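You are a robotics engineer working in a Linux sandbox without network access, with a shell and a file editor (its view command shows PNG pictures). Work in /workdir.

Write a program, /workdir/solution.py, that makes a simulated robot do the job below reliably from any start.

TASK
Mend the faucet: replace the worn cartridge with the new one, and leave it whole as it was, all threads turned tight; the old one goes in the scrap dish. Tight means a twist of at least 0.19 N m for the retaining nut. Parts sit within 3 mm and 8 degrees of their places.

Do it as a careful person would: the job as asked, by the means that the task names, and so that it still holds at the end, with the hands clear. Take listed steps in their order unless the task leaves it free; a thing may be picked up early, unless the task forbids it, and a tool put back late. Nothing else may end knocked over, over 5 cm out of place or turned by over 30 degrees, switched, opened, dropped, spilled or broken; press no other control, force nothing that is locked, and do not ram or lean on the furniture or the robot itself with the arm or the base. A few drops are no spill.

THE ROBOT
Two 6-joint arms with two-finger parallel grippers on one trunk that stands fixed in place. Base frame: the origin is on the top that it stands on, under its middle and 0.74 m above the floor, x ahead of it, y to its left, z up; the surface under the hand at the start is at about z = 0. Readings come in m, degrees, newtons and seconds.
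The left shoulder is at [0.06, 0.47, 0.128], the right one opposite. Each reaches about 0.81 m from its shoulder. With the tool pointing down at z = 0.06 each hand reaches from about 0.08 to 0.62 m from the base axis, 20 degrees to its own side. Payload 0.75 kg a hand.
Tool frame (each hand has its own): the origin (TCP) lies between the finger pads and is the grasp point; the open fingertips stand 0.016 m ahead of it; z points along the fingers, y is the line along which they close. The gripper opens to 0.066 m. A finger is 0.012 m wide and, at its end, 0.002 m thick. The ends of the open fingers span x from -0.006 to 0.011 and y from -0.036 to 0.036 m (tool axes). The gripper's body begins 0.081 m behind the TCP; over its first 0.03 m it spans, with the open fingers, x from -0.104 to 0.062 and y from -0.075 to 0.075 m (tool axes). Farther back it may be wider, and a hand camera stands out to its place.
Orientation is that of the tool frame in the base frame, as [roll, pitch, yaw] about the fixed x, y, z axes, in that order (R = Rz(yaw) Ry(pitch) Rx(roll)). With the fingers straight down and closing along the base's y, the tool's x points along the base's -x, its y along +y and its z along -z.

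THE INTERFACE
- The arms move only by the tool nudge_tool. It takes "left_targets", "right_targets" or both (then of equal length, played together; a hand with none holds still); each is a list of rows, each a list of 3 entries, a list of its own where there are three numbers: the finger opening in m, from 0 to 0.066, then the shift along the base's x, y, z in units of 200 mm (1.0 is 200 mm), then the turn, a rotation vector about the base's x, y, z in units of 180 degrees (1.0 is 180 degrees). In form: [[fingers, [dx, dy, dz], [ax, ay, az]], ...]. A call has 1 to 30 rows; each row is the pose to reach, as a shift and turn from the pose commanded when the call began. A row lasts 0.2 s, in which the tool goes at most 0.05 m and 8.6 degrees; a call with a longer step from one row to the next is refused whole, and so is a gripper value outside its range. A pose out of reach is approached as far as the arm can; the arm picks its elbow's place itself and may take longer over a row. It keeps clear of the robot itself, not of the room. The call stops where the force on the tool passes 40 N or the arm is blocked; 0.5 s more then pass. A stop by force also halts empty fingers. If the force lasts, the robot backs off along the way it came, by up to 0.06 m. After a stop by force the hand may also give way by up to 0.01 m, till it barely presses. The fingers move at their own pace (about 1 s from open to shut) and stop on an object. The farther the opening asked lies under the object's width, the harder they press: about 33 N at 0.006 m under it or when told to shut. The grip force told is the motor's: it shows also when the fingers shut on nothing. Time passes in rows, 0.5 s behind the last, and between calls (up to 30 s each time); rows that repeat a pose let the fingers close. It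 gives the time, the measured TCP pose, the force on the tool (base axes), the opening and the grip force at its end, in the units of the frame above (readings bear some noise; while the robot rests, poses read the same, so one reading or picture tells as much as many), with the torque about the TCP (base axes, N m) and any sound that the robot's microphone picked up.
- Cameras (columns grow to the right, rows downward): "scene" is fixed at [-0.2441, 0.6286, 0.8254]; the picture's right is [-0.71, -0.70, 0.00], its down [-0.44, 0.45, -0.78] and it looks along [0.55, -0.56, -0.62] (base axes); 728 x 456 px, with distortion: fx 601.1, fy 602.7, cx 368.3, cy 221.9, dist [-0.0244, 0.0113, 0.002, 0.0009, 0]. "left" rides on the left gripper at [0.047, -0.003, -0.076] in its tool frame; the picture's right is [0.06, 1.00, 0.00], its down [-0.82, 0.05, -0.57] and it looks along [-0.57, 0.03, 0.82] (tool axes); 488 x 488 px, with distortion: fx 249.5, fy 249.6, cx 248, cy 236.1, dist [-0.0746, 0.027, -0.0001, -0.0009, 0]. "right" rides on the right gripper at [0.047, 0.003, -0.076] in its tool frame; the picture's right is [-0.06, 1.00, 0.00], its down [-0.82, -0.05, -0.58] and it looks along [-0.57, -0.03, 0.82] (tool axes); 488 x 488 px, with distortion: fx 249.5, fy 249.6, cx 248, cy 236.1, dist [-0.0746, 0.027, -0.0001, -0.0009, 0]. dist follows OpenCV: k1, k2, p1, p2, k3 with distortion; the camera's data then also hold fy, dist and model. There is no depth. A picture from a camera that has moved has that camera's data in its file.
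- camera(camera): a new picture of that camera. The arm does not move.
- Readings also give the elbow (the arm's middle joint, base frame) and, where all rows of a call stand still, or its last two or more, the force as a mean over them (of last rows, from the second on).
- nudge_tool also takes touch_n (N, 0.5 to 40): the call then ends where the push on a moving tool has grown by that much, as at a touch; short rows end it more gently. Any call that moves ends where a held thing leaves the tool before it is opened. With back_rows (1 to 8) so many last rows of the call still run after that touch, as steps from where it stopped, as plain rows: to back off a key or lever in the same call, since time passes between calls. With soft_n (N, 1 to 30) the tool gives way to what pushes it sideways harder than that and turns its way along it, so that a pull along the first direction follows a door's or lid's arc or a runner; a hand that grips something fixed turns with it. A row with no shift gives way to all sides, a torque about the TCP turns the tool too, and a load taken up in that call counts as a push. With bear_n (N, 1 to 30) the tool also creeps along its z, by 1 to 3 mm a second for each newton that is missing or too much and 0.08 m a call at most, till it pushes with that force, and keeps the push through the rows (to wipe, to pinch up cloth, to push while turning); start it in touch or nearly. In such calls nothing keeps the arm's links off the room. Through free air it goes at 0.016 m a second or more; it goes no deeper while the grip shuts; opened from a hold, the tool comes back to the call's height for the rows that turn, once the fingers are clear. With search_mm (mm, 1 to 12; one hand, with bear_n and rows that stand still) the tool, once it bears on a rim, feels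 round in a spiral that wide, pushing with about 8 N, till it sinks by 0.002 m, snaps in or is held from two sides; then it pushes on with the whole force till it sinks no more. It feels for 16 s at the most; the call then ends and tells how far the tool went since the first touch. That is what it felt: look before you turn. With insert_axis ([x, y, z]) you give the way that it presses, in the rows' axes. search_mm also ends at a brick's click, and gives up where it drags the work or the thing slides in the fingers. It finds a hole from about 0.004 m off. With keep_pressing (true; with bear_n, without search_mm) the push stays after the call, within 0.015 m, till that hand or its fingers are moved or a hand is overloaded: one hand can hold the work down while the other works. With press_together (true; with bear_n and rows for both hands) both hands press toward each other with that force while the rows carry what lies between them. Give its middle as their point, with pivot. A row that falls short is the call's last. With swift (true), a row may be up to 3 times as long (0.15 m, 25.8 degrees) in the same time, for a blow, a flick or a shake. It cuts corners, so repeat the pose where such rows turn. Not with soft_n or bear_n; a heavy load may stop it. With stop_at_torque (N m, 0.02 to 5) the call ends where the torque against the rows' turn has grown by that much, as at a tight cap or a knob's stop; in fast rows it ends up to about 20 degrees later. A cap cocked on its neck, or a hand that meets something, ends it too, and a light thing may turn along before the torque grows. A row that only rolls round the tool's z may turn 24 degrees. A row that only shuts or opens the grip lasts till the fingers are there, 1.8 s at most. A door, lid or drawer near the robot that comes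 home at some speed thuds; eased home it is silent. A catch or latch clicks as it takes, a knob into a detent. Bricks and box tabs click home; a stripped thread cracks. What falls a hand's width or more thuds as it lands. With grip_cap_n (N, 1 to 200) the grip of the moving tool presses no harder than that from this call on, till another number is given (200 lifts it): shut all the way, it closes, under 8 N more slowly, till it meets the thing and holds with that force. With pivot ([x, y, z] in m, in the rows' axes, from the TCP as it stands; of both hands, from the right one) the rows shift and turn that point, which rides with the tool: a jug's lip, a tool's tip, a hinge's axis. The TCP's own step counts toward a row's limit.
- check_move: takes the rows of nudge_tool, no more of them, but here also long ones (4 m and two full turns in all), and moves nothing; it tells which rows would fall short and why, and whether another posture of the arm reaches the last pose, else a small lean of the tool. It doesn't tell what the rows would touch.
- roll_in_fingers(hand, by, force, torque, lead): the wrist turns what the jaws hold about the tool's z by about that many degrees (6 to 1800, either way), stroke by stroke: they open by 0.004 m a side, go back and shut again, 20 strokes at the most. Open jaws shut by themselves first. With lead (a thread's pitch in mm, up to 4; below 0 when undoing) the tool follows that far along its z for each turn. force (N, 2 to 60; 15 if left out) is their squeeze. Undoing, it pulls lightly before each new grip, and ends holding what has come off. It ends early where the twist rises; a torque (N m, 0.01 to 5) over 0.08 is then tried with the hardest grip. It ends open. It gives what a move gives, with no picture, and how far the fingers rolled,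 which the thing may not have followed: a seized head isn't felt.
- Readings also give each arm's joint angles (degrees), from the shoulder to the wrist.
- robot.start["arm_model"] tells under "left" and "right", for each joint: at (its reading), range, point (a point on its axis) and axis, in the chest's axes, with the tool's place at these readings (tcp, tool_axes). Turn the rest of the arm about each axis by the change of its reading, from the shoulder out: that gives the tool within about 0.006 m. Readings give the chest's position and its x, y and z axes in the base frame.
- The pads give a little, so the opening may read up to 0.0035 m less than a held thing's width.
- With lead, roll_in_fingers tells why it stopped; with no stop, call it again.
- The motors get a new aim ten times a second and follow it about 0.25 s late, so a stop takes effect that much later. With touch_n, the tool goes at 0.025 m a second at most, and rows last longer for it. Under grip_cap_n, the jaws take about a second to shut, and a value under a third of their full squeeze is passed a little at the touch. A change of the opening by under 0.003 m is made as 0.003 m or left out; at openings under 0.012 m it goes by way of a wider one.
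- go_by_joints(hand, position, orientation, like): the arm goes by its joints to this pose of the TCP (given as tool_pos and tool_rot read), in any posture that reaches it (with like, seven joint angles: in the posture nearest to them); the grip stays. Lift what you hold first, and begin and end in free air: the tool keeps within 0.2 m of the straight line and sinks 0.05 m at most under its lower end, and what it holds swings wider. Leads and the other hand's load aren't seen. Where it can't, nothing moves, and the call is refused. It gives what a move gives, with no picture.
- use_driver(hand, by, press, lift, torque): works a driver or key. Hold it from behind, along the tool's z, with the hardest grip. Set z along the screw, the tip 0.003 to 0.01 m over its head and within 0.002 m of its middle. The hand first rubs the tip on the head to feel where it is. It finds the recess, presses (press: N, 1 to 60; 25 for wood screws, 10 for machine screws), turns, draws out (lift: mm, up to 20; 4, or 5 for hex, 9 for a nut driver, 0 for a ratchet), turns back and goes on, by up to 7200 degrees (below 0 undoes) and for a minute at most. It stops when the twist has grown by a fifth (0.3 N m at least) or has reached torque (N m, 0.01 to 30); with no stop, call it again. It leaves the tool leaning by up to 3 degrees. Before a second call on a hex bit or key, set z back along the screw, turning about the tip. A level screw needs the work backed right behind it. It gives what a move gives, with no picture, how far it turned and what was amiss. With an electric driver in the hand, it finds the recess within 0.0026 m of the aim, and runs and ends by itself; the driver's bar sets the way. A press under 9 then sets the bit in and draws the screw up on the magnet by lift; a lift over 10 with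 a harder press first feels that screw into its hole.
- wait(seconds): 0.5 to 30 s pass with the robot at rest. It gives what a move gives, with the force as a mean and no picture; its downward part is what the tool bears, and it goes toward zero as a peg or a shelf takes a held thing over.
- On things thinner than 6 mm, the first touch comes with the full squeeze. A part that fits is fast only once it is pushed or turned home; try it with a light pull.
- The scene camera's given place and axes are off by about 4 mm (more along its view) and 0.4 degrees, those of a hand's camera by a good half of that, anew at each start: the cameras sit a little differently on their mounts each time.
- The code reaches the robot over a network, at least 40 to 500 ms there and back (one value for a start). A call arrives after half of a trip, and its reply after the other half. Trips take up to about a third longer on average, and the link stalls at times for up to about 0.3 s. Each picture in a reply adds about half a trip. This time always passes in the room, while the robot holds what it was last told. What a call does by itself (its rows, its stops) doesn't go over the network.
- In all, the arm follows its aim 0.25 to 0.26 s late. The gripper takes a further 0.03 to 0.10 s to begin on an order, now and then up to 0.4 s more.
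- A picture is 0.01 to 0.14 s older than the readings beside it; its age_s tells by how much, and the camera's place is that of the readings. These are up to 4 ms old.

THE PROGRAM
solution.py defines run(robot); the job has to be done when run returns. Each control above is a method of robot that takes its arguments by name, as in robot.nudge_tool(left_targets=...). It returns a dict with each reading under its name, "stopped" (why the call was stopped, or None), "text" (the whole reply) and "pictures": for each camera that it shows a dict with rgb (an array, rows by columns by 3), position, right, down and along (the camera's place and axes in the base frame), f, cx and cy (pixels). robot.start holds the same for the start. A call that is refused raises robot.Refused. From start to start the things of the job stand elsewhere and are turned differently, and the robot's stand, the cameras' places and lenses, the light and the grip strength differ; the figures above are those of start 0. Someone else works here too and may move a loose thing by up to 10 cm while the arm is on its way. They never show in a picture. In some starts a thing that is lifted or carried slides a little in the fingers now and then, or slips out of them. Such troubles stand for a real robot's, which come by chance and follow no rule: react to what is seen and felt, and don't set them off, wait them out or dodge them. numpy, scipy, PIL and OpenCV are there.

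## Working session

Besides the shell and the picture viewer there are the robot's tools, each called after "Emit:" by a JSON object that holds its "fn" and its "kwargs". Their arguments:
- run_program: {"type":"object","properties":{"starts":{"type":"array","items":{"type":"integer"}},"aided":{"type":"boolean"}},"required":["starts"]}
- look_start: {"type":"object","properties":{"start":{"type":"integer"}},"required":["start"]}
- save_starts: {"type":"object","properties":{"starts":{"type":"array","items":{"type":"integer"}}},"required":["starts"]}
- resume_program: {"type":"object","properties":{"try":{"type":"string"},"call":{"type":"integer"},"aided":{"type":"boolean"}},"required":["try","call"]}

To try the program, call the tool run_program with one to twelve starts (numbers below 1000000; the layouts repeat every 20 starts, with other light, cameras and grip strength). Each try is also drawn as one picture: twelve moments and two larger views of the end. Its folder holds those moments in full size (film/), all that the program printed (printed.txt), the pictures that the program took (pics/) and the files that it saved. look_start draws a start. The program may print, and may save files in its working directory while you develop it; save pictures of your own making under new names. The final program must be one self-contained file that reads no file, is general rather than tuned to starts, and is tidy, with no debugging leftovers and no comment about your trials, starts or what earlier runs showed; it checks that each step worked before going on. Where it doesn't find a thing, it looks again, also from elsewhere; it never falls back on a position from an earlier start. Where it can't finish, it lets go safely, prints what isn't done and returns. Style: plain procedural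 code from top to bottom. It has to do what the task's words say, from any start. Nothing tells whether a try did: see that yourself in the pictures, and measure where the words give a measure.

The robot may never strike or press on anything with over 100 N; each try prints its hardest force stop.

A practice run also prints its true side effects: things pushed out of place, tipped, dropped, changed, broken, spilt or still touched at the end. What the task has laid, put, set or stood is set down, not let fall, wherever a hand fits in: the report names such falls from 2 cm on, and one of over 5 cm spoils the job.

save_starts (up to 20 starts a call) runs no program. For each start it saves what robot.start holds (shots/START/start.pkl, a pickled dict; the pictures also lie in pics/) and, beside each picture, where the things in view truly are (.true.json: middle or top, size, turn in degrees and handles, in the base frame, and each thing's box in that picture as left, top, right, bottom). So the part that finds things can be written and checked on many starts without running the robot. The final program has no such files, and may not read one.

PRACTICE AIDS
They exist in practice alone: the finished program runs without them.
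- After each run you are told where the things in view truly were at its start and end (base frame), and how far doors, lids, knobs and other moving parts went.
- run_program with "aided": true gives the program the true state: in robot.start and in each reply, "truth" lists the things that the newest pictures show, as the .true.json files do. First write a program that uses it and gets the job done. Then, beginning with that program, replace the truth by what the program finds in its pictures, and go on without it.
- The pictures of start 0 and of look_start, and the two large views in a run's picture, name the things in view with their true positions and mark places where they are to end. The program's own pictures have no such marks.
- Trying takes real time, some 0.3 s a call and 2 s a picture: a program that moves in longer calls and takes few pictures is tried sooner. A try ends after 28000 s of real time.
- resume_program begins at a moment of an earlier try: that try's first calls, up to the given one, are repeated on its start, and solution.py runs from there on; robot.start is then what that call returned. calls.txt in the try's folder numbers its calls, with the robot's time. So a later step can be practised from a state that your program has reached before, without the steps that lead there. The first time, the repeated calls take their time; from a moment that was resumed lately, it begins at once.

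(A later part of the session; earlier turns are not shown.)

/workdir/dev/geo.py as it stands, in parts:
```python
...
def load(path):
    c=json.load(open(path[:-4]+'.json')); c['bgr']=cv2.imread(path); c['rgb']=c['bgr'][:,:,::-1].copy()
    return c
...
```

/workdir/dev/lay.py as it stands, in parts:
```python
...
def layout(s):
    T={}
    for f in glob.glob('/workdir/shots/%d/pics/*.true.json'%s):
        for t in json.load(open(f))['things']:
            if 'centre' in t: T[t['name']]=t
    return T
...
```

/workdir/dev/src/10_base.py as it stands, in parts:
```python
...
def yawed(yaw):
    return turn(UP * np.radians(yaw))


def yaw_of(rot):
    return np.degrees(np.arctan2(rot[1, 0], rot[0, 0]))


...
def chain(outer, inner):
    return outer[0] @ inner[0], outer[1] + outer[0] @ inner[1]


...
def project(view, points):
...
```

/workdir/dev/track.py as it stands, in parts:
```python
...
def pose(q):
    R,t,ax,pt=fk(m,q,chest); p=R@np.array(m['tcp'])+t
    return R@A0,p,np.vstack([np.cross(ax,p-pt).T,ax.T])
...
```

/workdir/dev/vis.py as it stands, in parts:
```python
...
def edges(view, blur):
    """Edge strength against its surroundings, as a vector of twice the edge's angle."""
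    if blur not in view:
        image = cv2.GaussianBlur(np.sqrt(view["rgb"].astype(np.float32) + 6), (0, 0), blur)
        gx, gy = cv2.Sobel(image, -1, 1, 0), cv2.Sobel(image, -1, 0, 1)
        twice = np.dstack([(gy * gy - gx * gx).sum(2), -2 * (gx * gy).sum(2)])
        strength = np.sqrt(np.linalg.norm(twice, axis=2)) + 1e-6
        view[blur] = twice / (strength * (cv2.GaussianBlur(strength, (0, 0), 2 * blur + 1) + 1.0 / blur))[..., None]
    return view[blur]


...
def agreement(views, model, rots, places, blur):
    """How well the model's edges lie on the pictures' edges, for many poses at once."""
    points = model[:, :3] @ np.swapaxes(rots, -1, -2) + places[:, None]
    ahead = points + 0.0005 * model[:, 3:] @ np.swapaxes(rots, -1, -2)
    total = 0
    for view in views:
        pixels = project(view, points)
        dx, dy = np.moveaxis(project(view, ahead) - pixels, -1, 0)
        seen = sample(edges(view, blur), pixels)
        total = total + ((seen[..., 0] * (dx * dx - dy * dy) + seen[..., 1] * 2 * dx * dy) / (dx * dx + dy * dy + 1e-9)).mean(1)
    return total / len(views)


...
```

View /workdir/v/a.png

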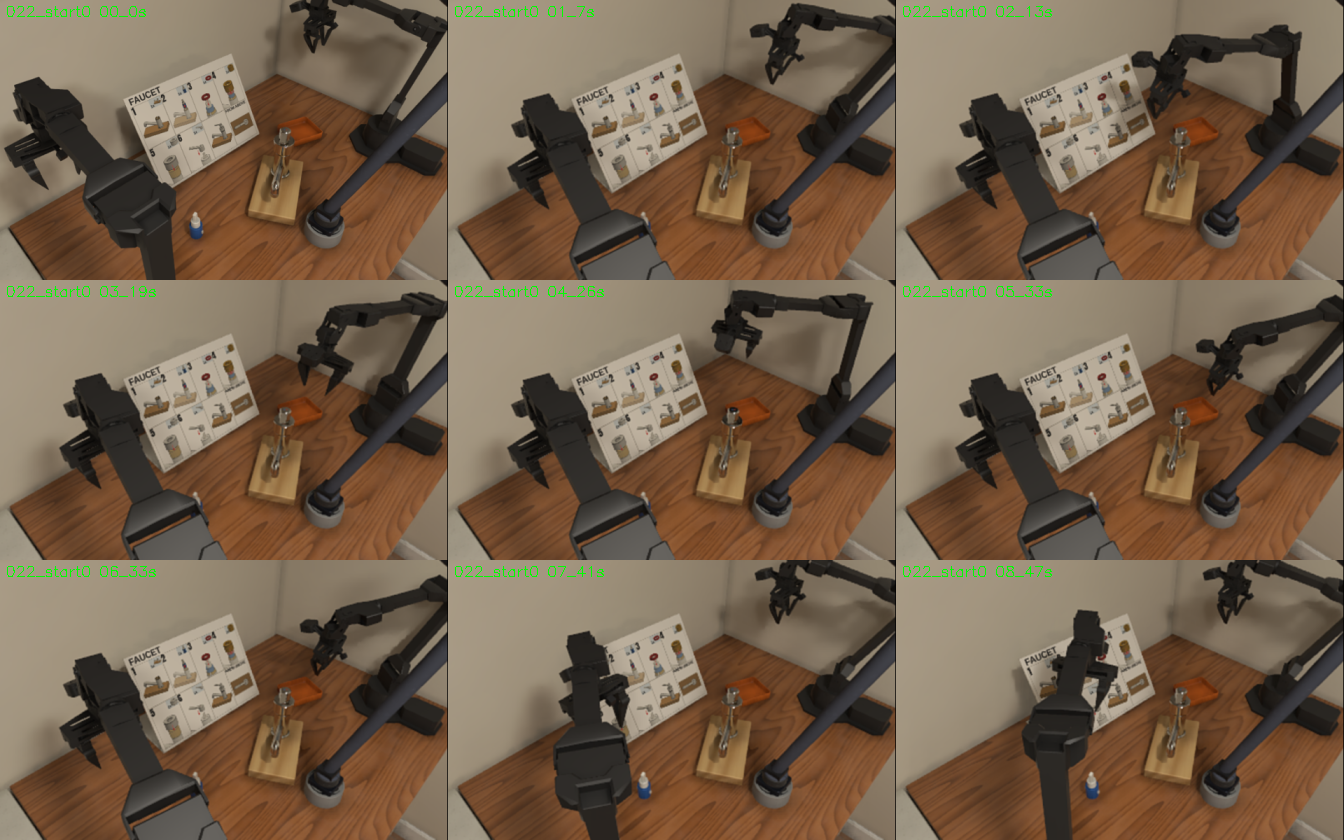

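```bash
cd /workdir; cat > dev/t2.py <<'E'
import sys,pickle; sys.path.insert(0,'/workdir/dev')
from lay import layout
exec(open('/workdir/dev/src/10_base.py').read())
np.set_printoptions(precision=3,suppress=True,linewidth=200)
for s in range(10):
    out,T=pickle.load(open('runs/022_start%d/survey.pkl'%s,'rb'))
    arm,V=out['right']
    print(s,[(np.degrees(V[k]['q'][:2]).round(0),round(0.306*np.sin(V[k]['q'][1])*np.sin(V[k]['q'][0]),3)) for k in (1,9)])
for s in range(20):
    T=layout(s); st=pickle.load(open('/workdir/shots/%d/start.pkl'%s,'rb'))
    print(s,*[(n[:8],np.round(T[n]['centre'][:2],3).tolist(),round(T[n]['yaw'])) for n in ('scrap dish','new cartridge','faucet body','faucet leaflet') if n in T], np.round(st['right_elbow'],2))
E
python3 dev/t2.py
```

```text
0 [(array([ 45., -27.]), np.float64(-0.099)), (array([ 47., -27.]), np.float64(-0.101))]
1 [(array([ 48., -28.]), np.float64(-0.107)), (array([ 48., -28.]), np.float64(-0.107))]
2 [(array([ 46., -28.]), np.float64(-0.103)), (array([ 47., -28.]), np.float64(-0.104))]
3 [(array([ 46., -27.]), np.float64(-0.101)), (array([ 47., -27.]), np.float64(-0.102))]
4 [(array([ 49., -28.]), np.float64(-0.11)), (array([ 49., -29.]), np.float64(-0.111))]
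5 [(array([ 56., -31.]), np.float64(-0.132)), (array([ 49., -30.]), np.float64(-0.114))]
6 [(array([ 44., -27.]), np.float64(-0.096)), (array([ 47., -26.]), np.float64(-0.097))]
7 [(array([ 47., -28.]), np.float64(-0.104)), (array([ 48., -28.]), np.float64(-0.105))]
8 [(array([ 45., -27.]), np.float64(-0.098)), (array([ 47., -26.]), np.float64(-0.099))]
9 [(array([ 48., -27.]), np.float64(-0.103)), (array([ 48., -28.]), np.float64(-0.105))]
0 ('scrap di', [0.297, -0.31], -111) ('new cart', [0.241, 0.24], -70) ('faucet b', [0.183, -0.034], -61) [ 0.07 -0.47  0.43]
1 ('scrap di', [0.263, -0.327], -77) ('new cart', [0.275, 0.202], -104) ('faucet b', [0.2, -0.093], -45) [ 0.05 -0.48  0.43]
2 ('scrap di', [0.259, -0.313], -73) ('new cart', [0.242, 0.255], -90) ('faucet b', [0.144, -0.015], -83) [ 0.01 -0.49  0.43]
3 ('scrap di', [0.358, -0.317], -75) ('new cart', [0.349, 0.214], -100) ('faucet b', [0.236, 0.026], -69) ('faucet l', [0.6, -0.022], -91) [ 0.11 -0.41  0.42]
4 ('scrap di', [0.282, -0.329], -91) ('new cart', [0.253, 0.204], -69) ('faucet b', [0.224, 0.029], -162) ('faucet l', [0.515, -0.004], -88) [ 0.12 -0.4   0.42]
5 ('scrap di', [0.259, -0.388], -70) ('new cart', [0.281, 0.153], -69) ('faucet b', [0.2, -0.072], -69) ('faucet l', [0.49, -0.059], -95) [ 0.03 -0.48  0.43]
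6 ('scrap di', [0.312, -0.345], -109) ('new cart', [0.307, 0.22], -75) ('faucet b', [0.164, -0.033], -105) [ 0.04 -0.47  0.43]
7 ('scrap di', [0.283, -0.336], -87) ('new cart', [0.238, 0.203], -81) ('faucet b', [0.203, 0.03], -72) ('faucet l', [0.505, -0.026], -86) [ 0.1  -0.43  0.43]
8 ('scrap di', [0.3, -0.323], -123) ('new cart', [0.262, 0.234], -96) ('faucet b', [0.205, -0.01], -115) ('faucet l', [0.483, 0.001], -80) [ 0.09 -0.45  0.43]
9 ('scrap di', [0.242, -0.327], -64) ('new cart', [0.208, 0.238], -62) ('faucet b', [0.175, -0.061], -108) [ 0.02 -0.47  0.43]
10 ('scrap di', [0.261, -0.351], -94) ('new cart', [0.244, 0.16], -89) ('faucet b', [0.214, -0.06], -58) ('faucet l', [0.485, -0.092], -97) [-0.01 -0.5   0.42]
11 ('scrap di', [0.29, -0.37], -73) ('new cart', [0.283, 0.156], -77) ('faucet b', [0.207, -0.074], -49) ('faucet l', [0.499, -0.075], -88) [ 0.04 -0.48  0.43]
12 ('scrap di', [0.365, -0.339], -61) ('new cart', [0.382, 0.235], -98) ('faucet b', [0.264, -0.057], -47) [ 0.05 -0.48  0.43]
13 ('scrap di', [0.266, -0.305], -109) ('new cart', [0.265, 0.231], -61) ('faucet b', [0.173, 0.032], -71) ('faucet l', [0.496, -0.04], -93) [ 0.1  -0.43  0.43]
14 ('scrap di', [0.4, -0.312], -73) ('new cart', [0.355, 0.231], -110) ('faucet b', [0.232, -0.071], -74) [ 0.07 -0.47  0.43]
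15 ('scrap di', [0.199, -0.302], -109) ('new cart', [0.172, 0.2], -95) ('faucet b', [0.145, -0.081], -96) [ 0.06 -0.47  0.43]
16 ('scrap di', [0.298, -0.336], -80) ('new cart', [0.273, 0.232], -84) ('faucet b', [0.225, -0.054], -138) [ 0.04 -0.48  0.43]
17 ('scrap di', [0.269, -0.34], -71) ('new cart', [0.236, 0.241], -111) ('faucet b', [0.21, 0.063], -83) ('faucet l', [0.487, -0.018], -88) [ 0.11 -0.41  0.42]
18 ('scrap di', [0.224, -0.36], -90) ('new cart', [0.222, 0.175], -91) ('faucet b', [0.148, -0.045], -86) ('faucet l', [0.448, -0.064], -90) [ 0.06 -0.47  0.43]
19 ('scrap di', [0.297, -0.342], -88) ('new cart', [0.236, 0.227], -114) ('faucet b', [0.253, -0.096], -79) [ 0.04 -0.47  0.43]
```

```bash
cd /workdir; cat > dev/t2.py <<'E'
import sys,pickle; sys.path.insert(0,'/workdir/dev')
exec(open('/workdir/dev/src/10_base.py').read())
ims=[]
for s in (1,2,5,8):
    out,T=pickle.load(open('runs/022_start%d/survey.pkl'%s,'rb'))
    V=out['right'][1]; W=out['left'][1]
    ims.append(np.hstack([cv2.resize(v['rgb'],(300,300),interpolation=cv2.INTER_AREA) for v in (V[2],V[5],V[6],V[9],W[3])]))
cv2.imwrite('v/a.png',np.vstack(ims)[...,::-1])
print(T)
E
python3 dev/t2.py
```

```text
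{'faucet body': {'name': 'faucet body', 'centre': [0.205, -0.01, 0.065], 'size': [0.24, 0.13, 0.129], 'yaw': -115.0, 'tilt': 0, 'foot_top_z': [0.0, 0.129]}, 'new cartridge': {'name': 'new cartridge', 'centre': [0.262, 0.234, 0.042], 'size': [0.035, 0.042, 0.084], 'yaw': -96.0, 'tilt': 0, 'foot_top_z': [0.0, 0.084]}, 'chrome shroud': {'name': 'chrome shroud', 'centre': [0.184, -0.055, 0.143], 'size': [0.059, 0.059, 0.034], 'yaw': -115.0, 'tilt': 0, 'foot_top_z': [0.126, 0.16]}, 'faucet handle': {'name': 'faucet handle', 'centre': [0.196, -0.029, 0.189], 'size': [0.09, 0.032, 0.039], 'yaw': -115.0, 'tilt': 0, 'foot_top_z': [0.169, 0.208]}, 'worn cartridge': {'name': 'worn cartridge', 'centre': [0.184, -0.055, 0.147], 'size': [0.035, 0.042, 0.084], 'yaw': -115.0, 'tilt': 0, 'foot_top_z': [0.105, 0.189]}, 'scrap dish': {'name': 'scrap dish', 'centre': [0.3, -0.323, 0.014], 'size': [0.13, 0.11, 0.028], 'yaw': -123.0, 'tilt': 0, 'foot_top_z': [0.0, 0.028]}, 'faucet leaflet': {'name': 'faucet leaflet', 'centre': [0.483, 0.001, 0.133], 'size': [0.42, 0.193, 0.265], 'yaw': -80.0, 'tilt': 0, 'foot_top_z': [0.0, 0.265]}, 'retaining nut': {'name': 'retaining nut', 'centre': [0.184, -0.055, 0.14], 'size': [0.051, 0.051, 0.033], 'yaw': -115.0, 'tilt': 0, 'foot_top_z': [0.123, 0.156]}}
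```

View /workdir/v/a.png

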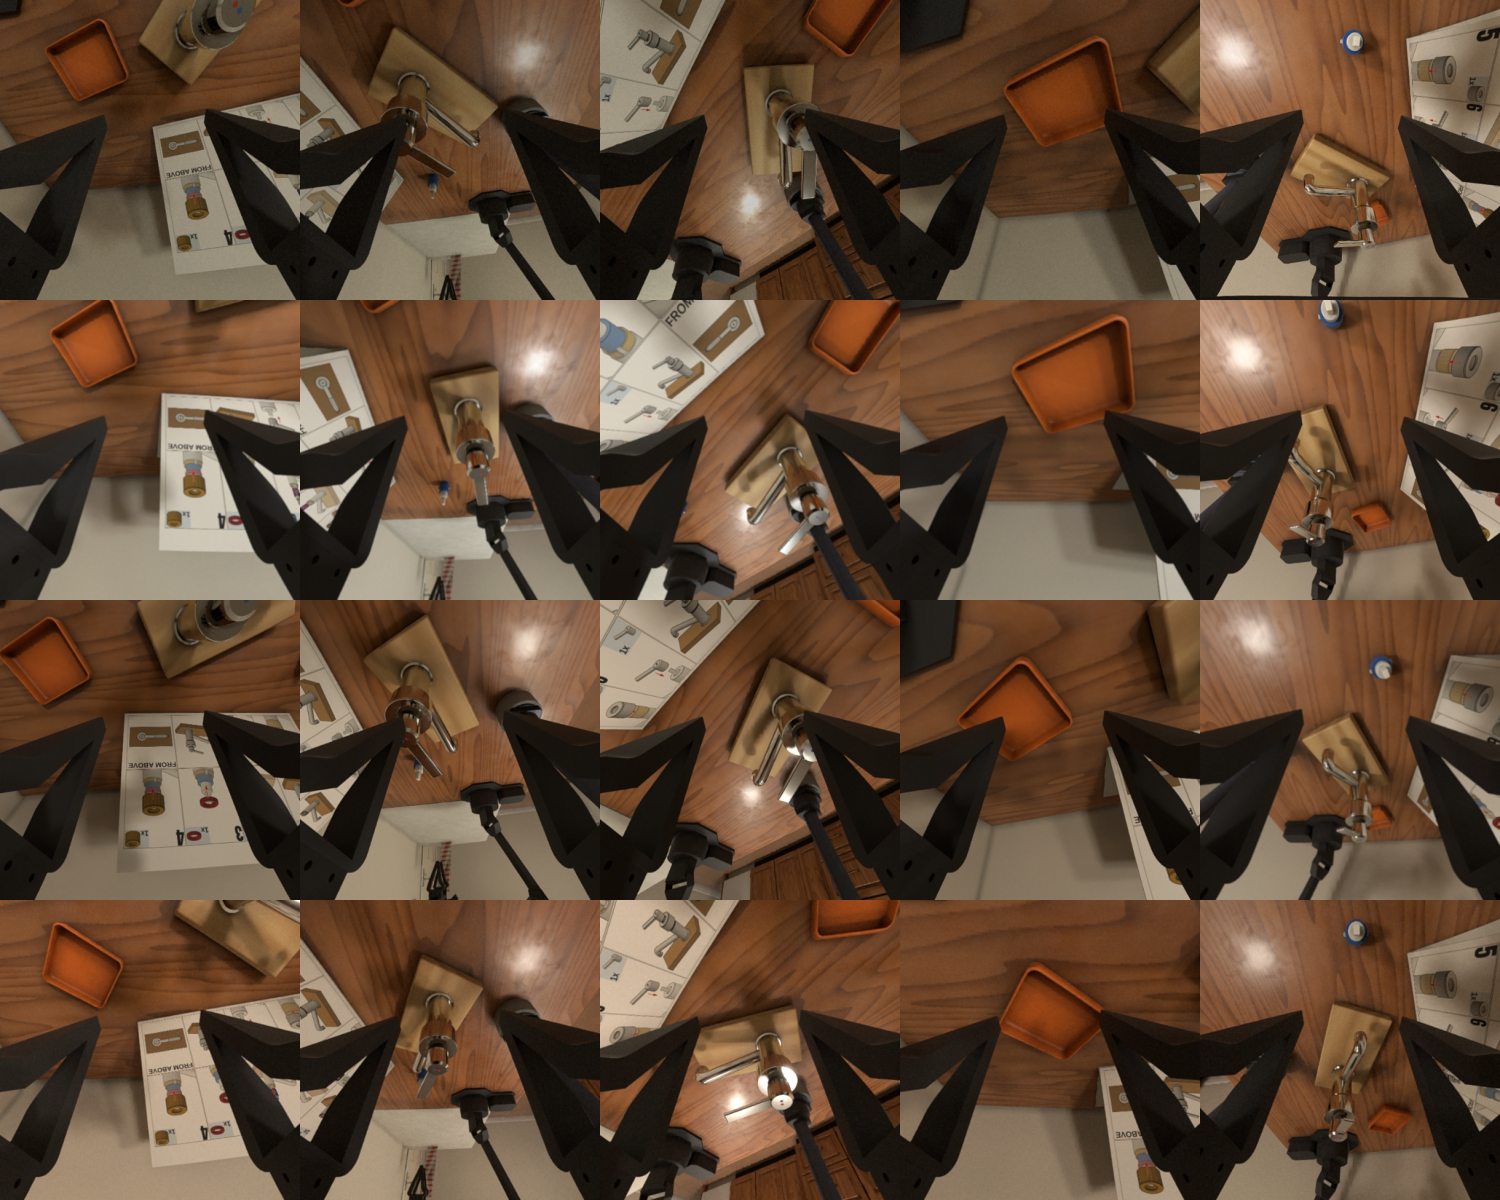

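```bash
cd /workdir; cat > dev/src/20_vision.py <<'E'


# ---------------------------------------------------------------- finding things by their edges

def circle(radius, z, count=48):
    """Samples of an edge: a point and the edge's direction in each row."""
    a = np.arange(count) * 2 * np.pi / count
    return np.c_[radius * np.cos(a), radius * np.sin(a), np.full(count, z), -np.sin(a), np.cos(a), 0 * a]


def stroke(start, end, count=6):
    way = np.subtract(end, start)
    return np.c_[start + np.outer((np.arange(count) + 0.5) / count, way), np.tile(way / np.linalg.norm(way), (count, 1))]


def rectangle(x, y, z, count=6):
    corners = np.array([[x, y, z], [-x, y, z], [-x, -y, z], [x, -y, z]])
    return np.vstack([stroke(corners[i - 1], corners[i], count) for i in range(4)])


def shifted(model, x, y, z):
    return model + [x, y, z, 0, 0, 0]


def edges(view, blur):
    """Edge strength against its surroundings, as a vector of twice the edge's angle."""
    if blur not in view:
        image = cv2.GaussianBlur(np.sqrt(view["rgb"].astype(np.float32) + 6), (0, 0), blur)
        gx, gy = cv2.Sobel(image, -1, 1, 0), cv2.Sobel(image, -1, 0, 1)
        twice = np.dstack([(gy * gy - gx * gx).sum(2), -2 * (gx * gy).sum(2)])
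        strength = np.sqrt(np.linalg.norm(twice, axis=2)) + 1e-6
        view[blur] = twice / (strength * (cv2.GaussianBlur(strength, (0, 0), 2 * blur + 1) + 1.0 / blur))[..., None]
    return view[blur]


def agreement(views, model, rots, places, blur):
    """How well the model's edges lie on the pictures' edges, for many poses at once."""
    points = model[:, :3] @ np.swapaxes(rots, -1, -2) + places[:, None]
    ahead = points + 0.0005 * model[:, 3:] @ np.swapaxes(rots, -1, -2)
    total = 0
    for view in views:
        pixels = project(view, points)
        dx, dy = np.moveaxis(project(view, ahead) - pixels, -1, 0)
        seen = cv2.remap(edges(view, blur), pixels.astype(np.float32), None, cv2.INTER_LINEAR)
        total = total + ((seen[..., 0] * (dx * dx - dy * dy) + seen[..., 1] * 2 * dx * dy) / (dx * dx + dy * dy + 1e-9)).mean(1)
    return total / len(views)


def fit(views, model, pose, spread, axes=np.eye(3)):
    """The best pose near the given one, and its score. spread: the likely shift along and turn about the axes."""
    rng = np.random.default_rng(0)
    mean, shape = np.zeros(6), np.eye(6)
    for blur in (2.0, 2.0, 1.2, 1.2, 0.7, 0.7, 0.7, 0.7):
        draws = mean + rng.normal(size=(300, 6)) @ shape
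        steps = draws * spread
        rots = Rotation.from_rotvec(steps[:, 3:] @ axes.T).as_matrix() @ pose[0]
        places = pose[1] + steps[:, :3] @ axes.T
        scores = agreement(views, model, rots, places, blur)
        best = np.argsort(0.004 * (draws ** 2 * (np.array(spread) > 0)).sum(1) - scores)[:20]
        mean, shape = draws[best].mean(0), 1.2 * np.linalg.cholesky(np.cov(draws[best].T) + 1e-4 * np.eye(6)).T
    return (rots[best[0]], places[best[0]]), scores[best[0]]


def scan(views, model, middle, half, step, yaws, blur):
    """The best upright pose within half of middle, and its score."""
    across = np.arange(-half, half + step / 2, step)
    places = np.array([[x, y, 0] for x in across for y in across]) + middle
    scores = np.array([agreement(views, model, yawed(yaw), places, blur) for yaw in yaws])
    spread, found = [step / 2, step / 2, 0, 0, 0, np.radians(np.ptp(yaws[:2])) / 2], []
    for _ in range(4):
        i, j = np.unravel_index(scores.argmax(), scores.shape)
        found.append(fit(views, model, (yawed(yaws[i]), places[j]), spread))
        scores[max(i - 1, 0):i + 2, np.linalg.norm(places - places[j], axis=1) < 2.5 * step] = -1
    return max(found, key=lambda pair: pair[1])
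E
cat > dev/load.py <<'E'
import sys,pickle,glob,time; sys.path.insert(0,'/workdir/dev')
for _f in sorted(glob.glob('/workdir/dev/src/*.py')): exec(compile(open(_f).read(),_f,'exec'))
np.set_printoptions(precision=2,suppress=True,linewidth=200)
def gam(im,g=0.6): return (255*(im/255.)**g).astype(np.uint8)
def sheet(ims,cols,out='/workdir/v/a.png'):
    ims=list(ims)
    while len(ims)%cols: ims.append(np.zeros_like(ims[0]))
    cv2.imwrite(out,np.vstack([np.hstack(ims[k:k+cols]) for k in range(0,len(ims),cols)])[...,::-1])
def draw(view,model,pose,size=400,full=False,text=None):
    uv=project(view,model[:,:3]@pose[0].T+pose[1]); c=(uv.min(0)+uv.max(0))/2; half=max(25,0.7*np.ptp(uv,axis=0).max())
    if full: c=np.array([244,244]); half=244
    s=size/(2*half)
    im=gam(cv2.warpAffine(view['rgb'],np.array([[s,0,size/2-s*c[0]],[0,s,size/2-s*c[1]]]),(size,size),flags=cv2.INTER_CUBIC),0.7)
    for u in (uv-c)*s+size/2:
        if abs(u).max()<5000: cv2.circle(im,(int(round(u[0])),int(round(u[1]))),1,(0,255,0),-1)
    if text: cv2.putText(im,text,(3,14),0,0.45,(255,255,0),1)
    return im
def plan(view,c,z,half=0.04,px=0.0002,rot=np.eye(3)):
    g=np.arange(-half,half,px)+px/2; X,Y=np.meshgrid(g,-g)
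    uv=project(view,np.stack([X,Y,0*X],-1)@rot.T+[c[0],c[1],z]).astype(np.float32)
    return cv2.remap(view['rgb'],uv[...,0],uv[...,1],cv2.INTER_CUBIC)
E
cat > dev/t2.py <<'E'
from load import *
from scipy.optimize import minimize
for s in (1,5,8,3):
    out,T=pickle.load(open('runs/022_start%d/survey.pkl'%s,'rb'))
    arm,V=out['right']
    for name,f,x0 in (('faucet body',lambda x:rectangle(x[0],x[1],x[2],10),[.12,.065,.021]),('scrap dish',lambda x:rectangle(x[0],x[1],x[2],10),[.065,.055,.028]),
        ('faucet leaflet',lambda x:np.vstack([stroke([-x[0],-x[1],0.001],[x[0],-x[1],0.001],20),stroke([-x[0],x[2],x[3]],[x[0],x[2],x[3]],20)]+[stroke([k*x[0],-x[1],0.001],[k*x[0],x[2],x[3]],20) for k in (1,-1)]),[.21,.097,0.0,.265])):
        t=T[name]; pose=(yawed(t['yaw']),np.r_[t['centre'][:2],arm['table']]); best=None
        for y in (np.arange(-0.02,0.1,0.015) if 'leaf' in name else [0]):
            x=np.array(x0)
            if 'leaf' in name: x[2]=y
            p,sc=fit(V,f(x),pose,[.006,.006,0,0,0,.03])
            if best is None or sc>best[0]: best=sc,p,x
        sc,p,x=best
        g=lambda z:-agreement(V,f(z[3:]/1000),yawed(z[2]),np.array([[z[0]/1000,z[1]/1000,arm['table']]]),1.2)[0]
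        z0=np.r_[p[1][:2]*1000,yaw_of(p[0]),x*1000]
        o=minimize(g,z0,method='Nelder-Mead',options=dict(initial_simplex=z0+np.vstack([0*z0,np.eye(len(z0))*2]),xatol=.05,fatol=1e-4,maxfev=2000))
        print(s,name,t['centre'],t['yaw'],sc,o.x,-o.fun)
E
python3 dev/t2.py
```

```text
1 faucet body [0.2, -0.093, 0.065] -45.0 0.3341400799936308 [188.02 -89.25 -44.15 119.4   64.44  30.19] 0.63046653417506
1 scrap dish [0.263, -0.327, 0.014] -77.0 0.6977623888319598 [ 255.61 -324.42  -76.23   63.67   53.51   26.69] 1.0970369089977237
1 faucet leaflet [0.496, -0.003, 0.133] -83.0 0.4899143611733178 [484.79   5.24 -82.64 211.3   97.03  52.22 265.13] 0.5821939844343529
5 faucet body [0.2, -0.072, 0.065] -69.0 0.424768406463836 [196.45 -66.51 -67.51 119.18  64.58  30.21] 0.6894213191894575
5 scrap dish [0.259, -0.388, 0.014] -70.0 0.5667342981289444 [ 262.48 -383.16  -68.93   63.73   53.51   27.96] 0.8305700135770686
5 faucet leaflet [0.49, -0.059, 0.133] -95.0 0.5888114962468681 [489.61 -47.58 -93.84 211.36  97.57  41.88 263.83] 0.6931087930351058
8 faucet body [0.205, -0.01, 0.065] -115.0 0.2831105884265815 [ 204.29   -7.64 -114.74  119.15   64.11   31.87] 0.561095605396023
8 scrap dish [0.3, -0.323, 0.014] -123.0 0.637471446904288 [ 304.37 -319.15 -122.41   63.73   53.53   27.11] 0.9143304882174238
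8 faucet leaflet [0.483, 0.001, 0.133] -80.0 0.528002102527187 [484.14   7.17 -79.59 211.6   97.06  50.45 266.02] 0.6443509343709134
3 faucet body [0.236, 0.026, 0.065] -69.0 0.307894889067285 [238.07  25.32 -69.57 119.3   64.45  31.08] 0.5570079628903049
3 scrap dish [0.358, -0.317, 0.014] -75.0 0.620226042142039 [ 361.09 -319.86  -75.49   63.35   53.42   27.19] 0.9468347699224503
3 faucet leaflet [0.6, -0.022, 0.133] -91.0 0.4389120955532528 [609.22 -24.36 -91.77 211.74  99.39  46.06 268.01] 0.6043723959072712
```

```bash
cd /workdir; cat > dev/src/25_things.py <<'E'


# ---------------------------------------------------------------- the things, each from the middle of its foot

STEM = rectangle(0.006, 0.004, 0.084)
NECK = np.vstack([circle(0.012, 0.0585, 32), STEM])
EDGES = {
    "block": shifted(rectangle(0.1193, 0.0644, 0.0305, 12), -0.05, 0, 0),
    "dish": rectangle(0.0637, 0.0535, 0.027, 10),
    "card": np.vstack([stroke([-0.2115, y, z], [0.2115, y, z], 14) for y, z in [(-0.097, 0), (0.047, 0.265)]]
                      + [stroke([x, -0.097, 0], [x, 0.047, 0.265], 10) for x in (-0.2115, 0.2115)]),
    "cartridge": np.vstack([circle(0.0175, 0.040), NECK]),
    "ring": np.vstack([circle(0.0194, 0.008), circle(0.0125, 0.0075, 32)]),
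    "nut": np.vstack([circle(0.0255, 0.0325), circle(0.0127, 0.032, 32)]),
    "shroud": np.vstack([circle(0.0295, 0.033), circle(0.0135, 0.032, 32)]),
    "handle": np.vstack([circle(0.013, 0.028), circle(0.0158, 0.0245, 16),
                         stroke([-0.0725, 0.008, 0.0358], [-0.0725, -0.008, 0.0358])]
                        + [stroke([-0.02, y, 0.0268], [-0.0725, y, 0.0358], 14) for y in (0.008, -0.008)]
                        + [shifted(circle(0.002, 0.0282, 8), 0, y, 0) for y in (0.00295, -0.00295)])}
E
cat > dev/t2.py <<'E'
from load import *
ims=[]
for s in range(10):
    out,T=pickle.load(open('runs/022_start%d/survey.pkl'%s,'rb'))
    arm,V=out['right']; L,W=out['left']; t0=time.time()
    def rep(n,tn,r,c=[0,0,0]):
        t=T[tn]; print('  ',n,(r[0][1]+r[0][0]@c-t['centre'])[:2]*1000,'%.1f'%(yaw_of(r[0][0])-t['yaw']),'%.2f'%r[1],'%.1fs'%(time.time()-t0),end='')
    print(s,end='')
    r=scan(V,EDGES['block'][::2],[0.22,-0.05,arm['table']],0.16,0.008,np.arange(-180,0,6),3.0); rep('block','faucet body',r,[-0.05,0,0]); b=r[0]
    r=scan(V,EDGES['dish'][::2],[0.3,-0.33,arm['table']],0.16,0.008,np.arange(-180,0,10),3.0); rep('dish','scrap dish',r)
    r=scan(V,EDGES['card'][::2],[0.5,-0.03,arm['table']],0.15,0.01,np.arange(-114,-65,3),3.0); rep('card','faucet leaflet',r)
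    r=scan(W,EDGES['cartridge'][::3],[0.28,0.22,L['table']],0.16,0.003,[-90],1.5); rep('cart','new cartridge',r)
    r=fit(W,EDGES['block'],b,[.01,.01,0,0,0,.03]); rep('Lblock','faucet body',r,[-0.05,0,0])
    hs=[fit(V,EDGES['handle'],chain(b,(yawed(k),np.array([-0.1*(k>0),0,0.169]))),[.002,.002,0,0,0,.03])[1] for k in (0,180)]
    print('  handle',np.array(hs))
    if s<2: ims+=[draw(V[k],EDGES['block'],b,500) for k in (5,6,3)]
sheet(ims,3)
E
python3 dev/t2.py
```

```text
0   block [10.69 -4.01] -0.7 0.46 2.2s   dish [ 6.71 -7.99] -0.7 1.00 2.8s   card [14.3  -9.46] -0.8 0.58 3.4s   cart [1.05 3.27] -20.0 0.82 4.3s   Lblock [0.49 3.7 ] 0.4 0.52 4.4s  handle [0.35 0.05]
1   block [-11.61   3.14] 1.0 0.52 1.8s   dish [-7.61  2.67] 0.7 0.96 2.5s   card [-10.83   8.16] 0.3 0.52 3.0s   cart [16.13 13.19] 14.0 0.77 3.9s   Lblock [25.47  8.08] 1.9 0.36 3.9s  handle [0.39 0.05]
2   block [ 0.12 -0.37] -0.4 0.31 2.0s   dish [-0.57 -3.22] -0.7 0.91 2.7s   card [ 3.32 -4.83] -0.2 0.47 3.2s   cart [4.67 9.28] 0.0 0.95 4.1s   Lblock [10.47  5.48] 1.1 0.39 4.1s  handle [0.21 0.03]
3   block [ 2.4  -0.52] -0.5 0.50 2.2s   dish [ 3.17 -2.85] -0.7 0.86 3.0s   card [ 7.57 -1.88] -0.8 0.43 3.6s   cart [-11.89 -11.51] 10.0 0.74 4.6s   Lblock [-16.22  -6.22] -1.7 0.58 4.7s  handle [0.41 0.06]
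4   block [-5.28 -2.12] -0.6 0.39 2.1s   dish [-7.66 -4.65] -0.5 0.97 2.9s   card [-2.66 -4.9 ] -1.0 0.42 3.5s   cart [-0.94  2.  ] -21.0 0.66 4.3s   Lblock [0.61 5.29] -0.3 0.50 4.4s  handle [0.26 0.03]
5   block [-3.43  5.67] 1.5 0.59 2.0s   dish [3.56 4.82] 0.9 0.72 2.7s   card [-0.57 12.16] 1.3 0.58 3.3s   cart [ 0.48 -3.14] -21.0 0.51 4.1s   Lblock [-1.14  0.97] -0.0 0.41 4.2s  handle [0.41 0.06]
6   block [4.15 0.7 ] 0.7 0.39 1.8s   dish [ 5.62 -0.48] -0.1 0.81 2.5s   card [6.86 3.54] -0.1 0.55 3.0s   cart [5.97 9.88] -15.0 0.69 4.0s   Lblock [11.7   8.52] 1.1 0.51 4.0s  handle [0.26 0.04]
7   block [-4.91 -0.42] -0.1 0.48 2.0s   dish [-3.72 -2.25] 0.2 0.93 2.7s   card [-2.4  0.2] 0.4 0.54 3.2s   cart [1.99 2.24] -9.0 0.74 4.1s   Lblock [2.26 0.03] 0.4 0.56 4.1s  handle [0.39 0.04]
8   block [-0.66  2.86] 0.5 0.47 1.9s   dish [2.38 0.94] 0.5 0.88 2.6s   card [1.42 6.32] 0.5 0.54 3.2s   cart [-4.85  1.  ] 6.0 0.87 4.0s   Lblock [-3.16 -0.9 ] -0.2 0.55 4.1s  handle [0.36 0.06]
9   block [ 4.19 -4.35] -1.0 0.36 1.7s   dish [ 0.25 -6.06] -0.6 0.77 2.5s   card [ 5.85 -8.18] -0.9 0.56 3.1s   cart [8.91 1.81] -28.0 0.81 4.0s   Lblock [13.1  4.5] 0.6 0.55 4.1s  handle [0.22 0.02]
```

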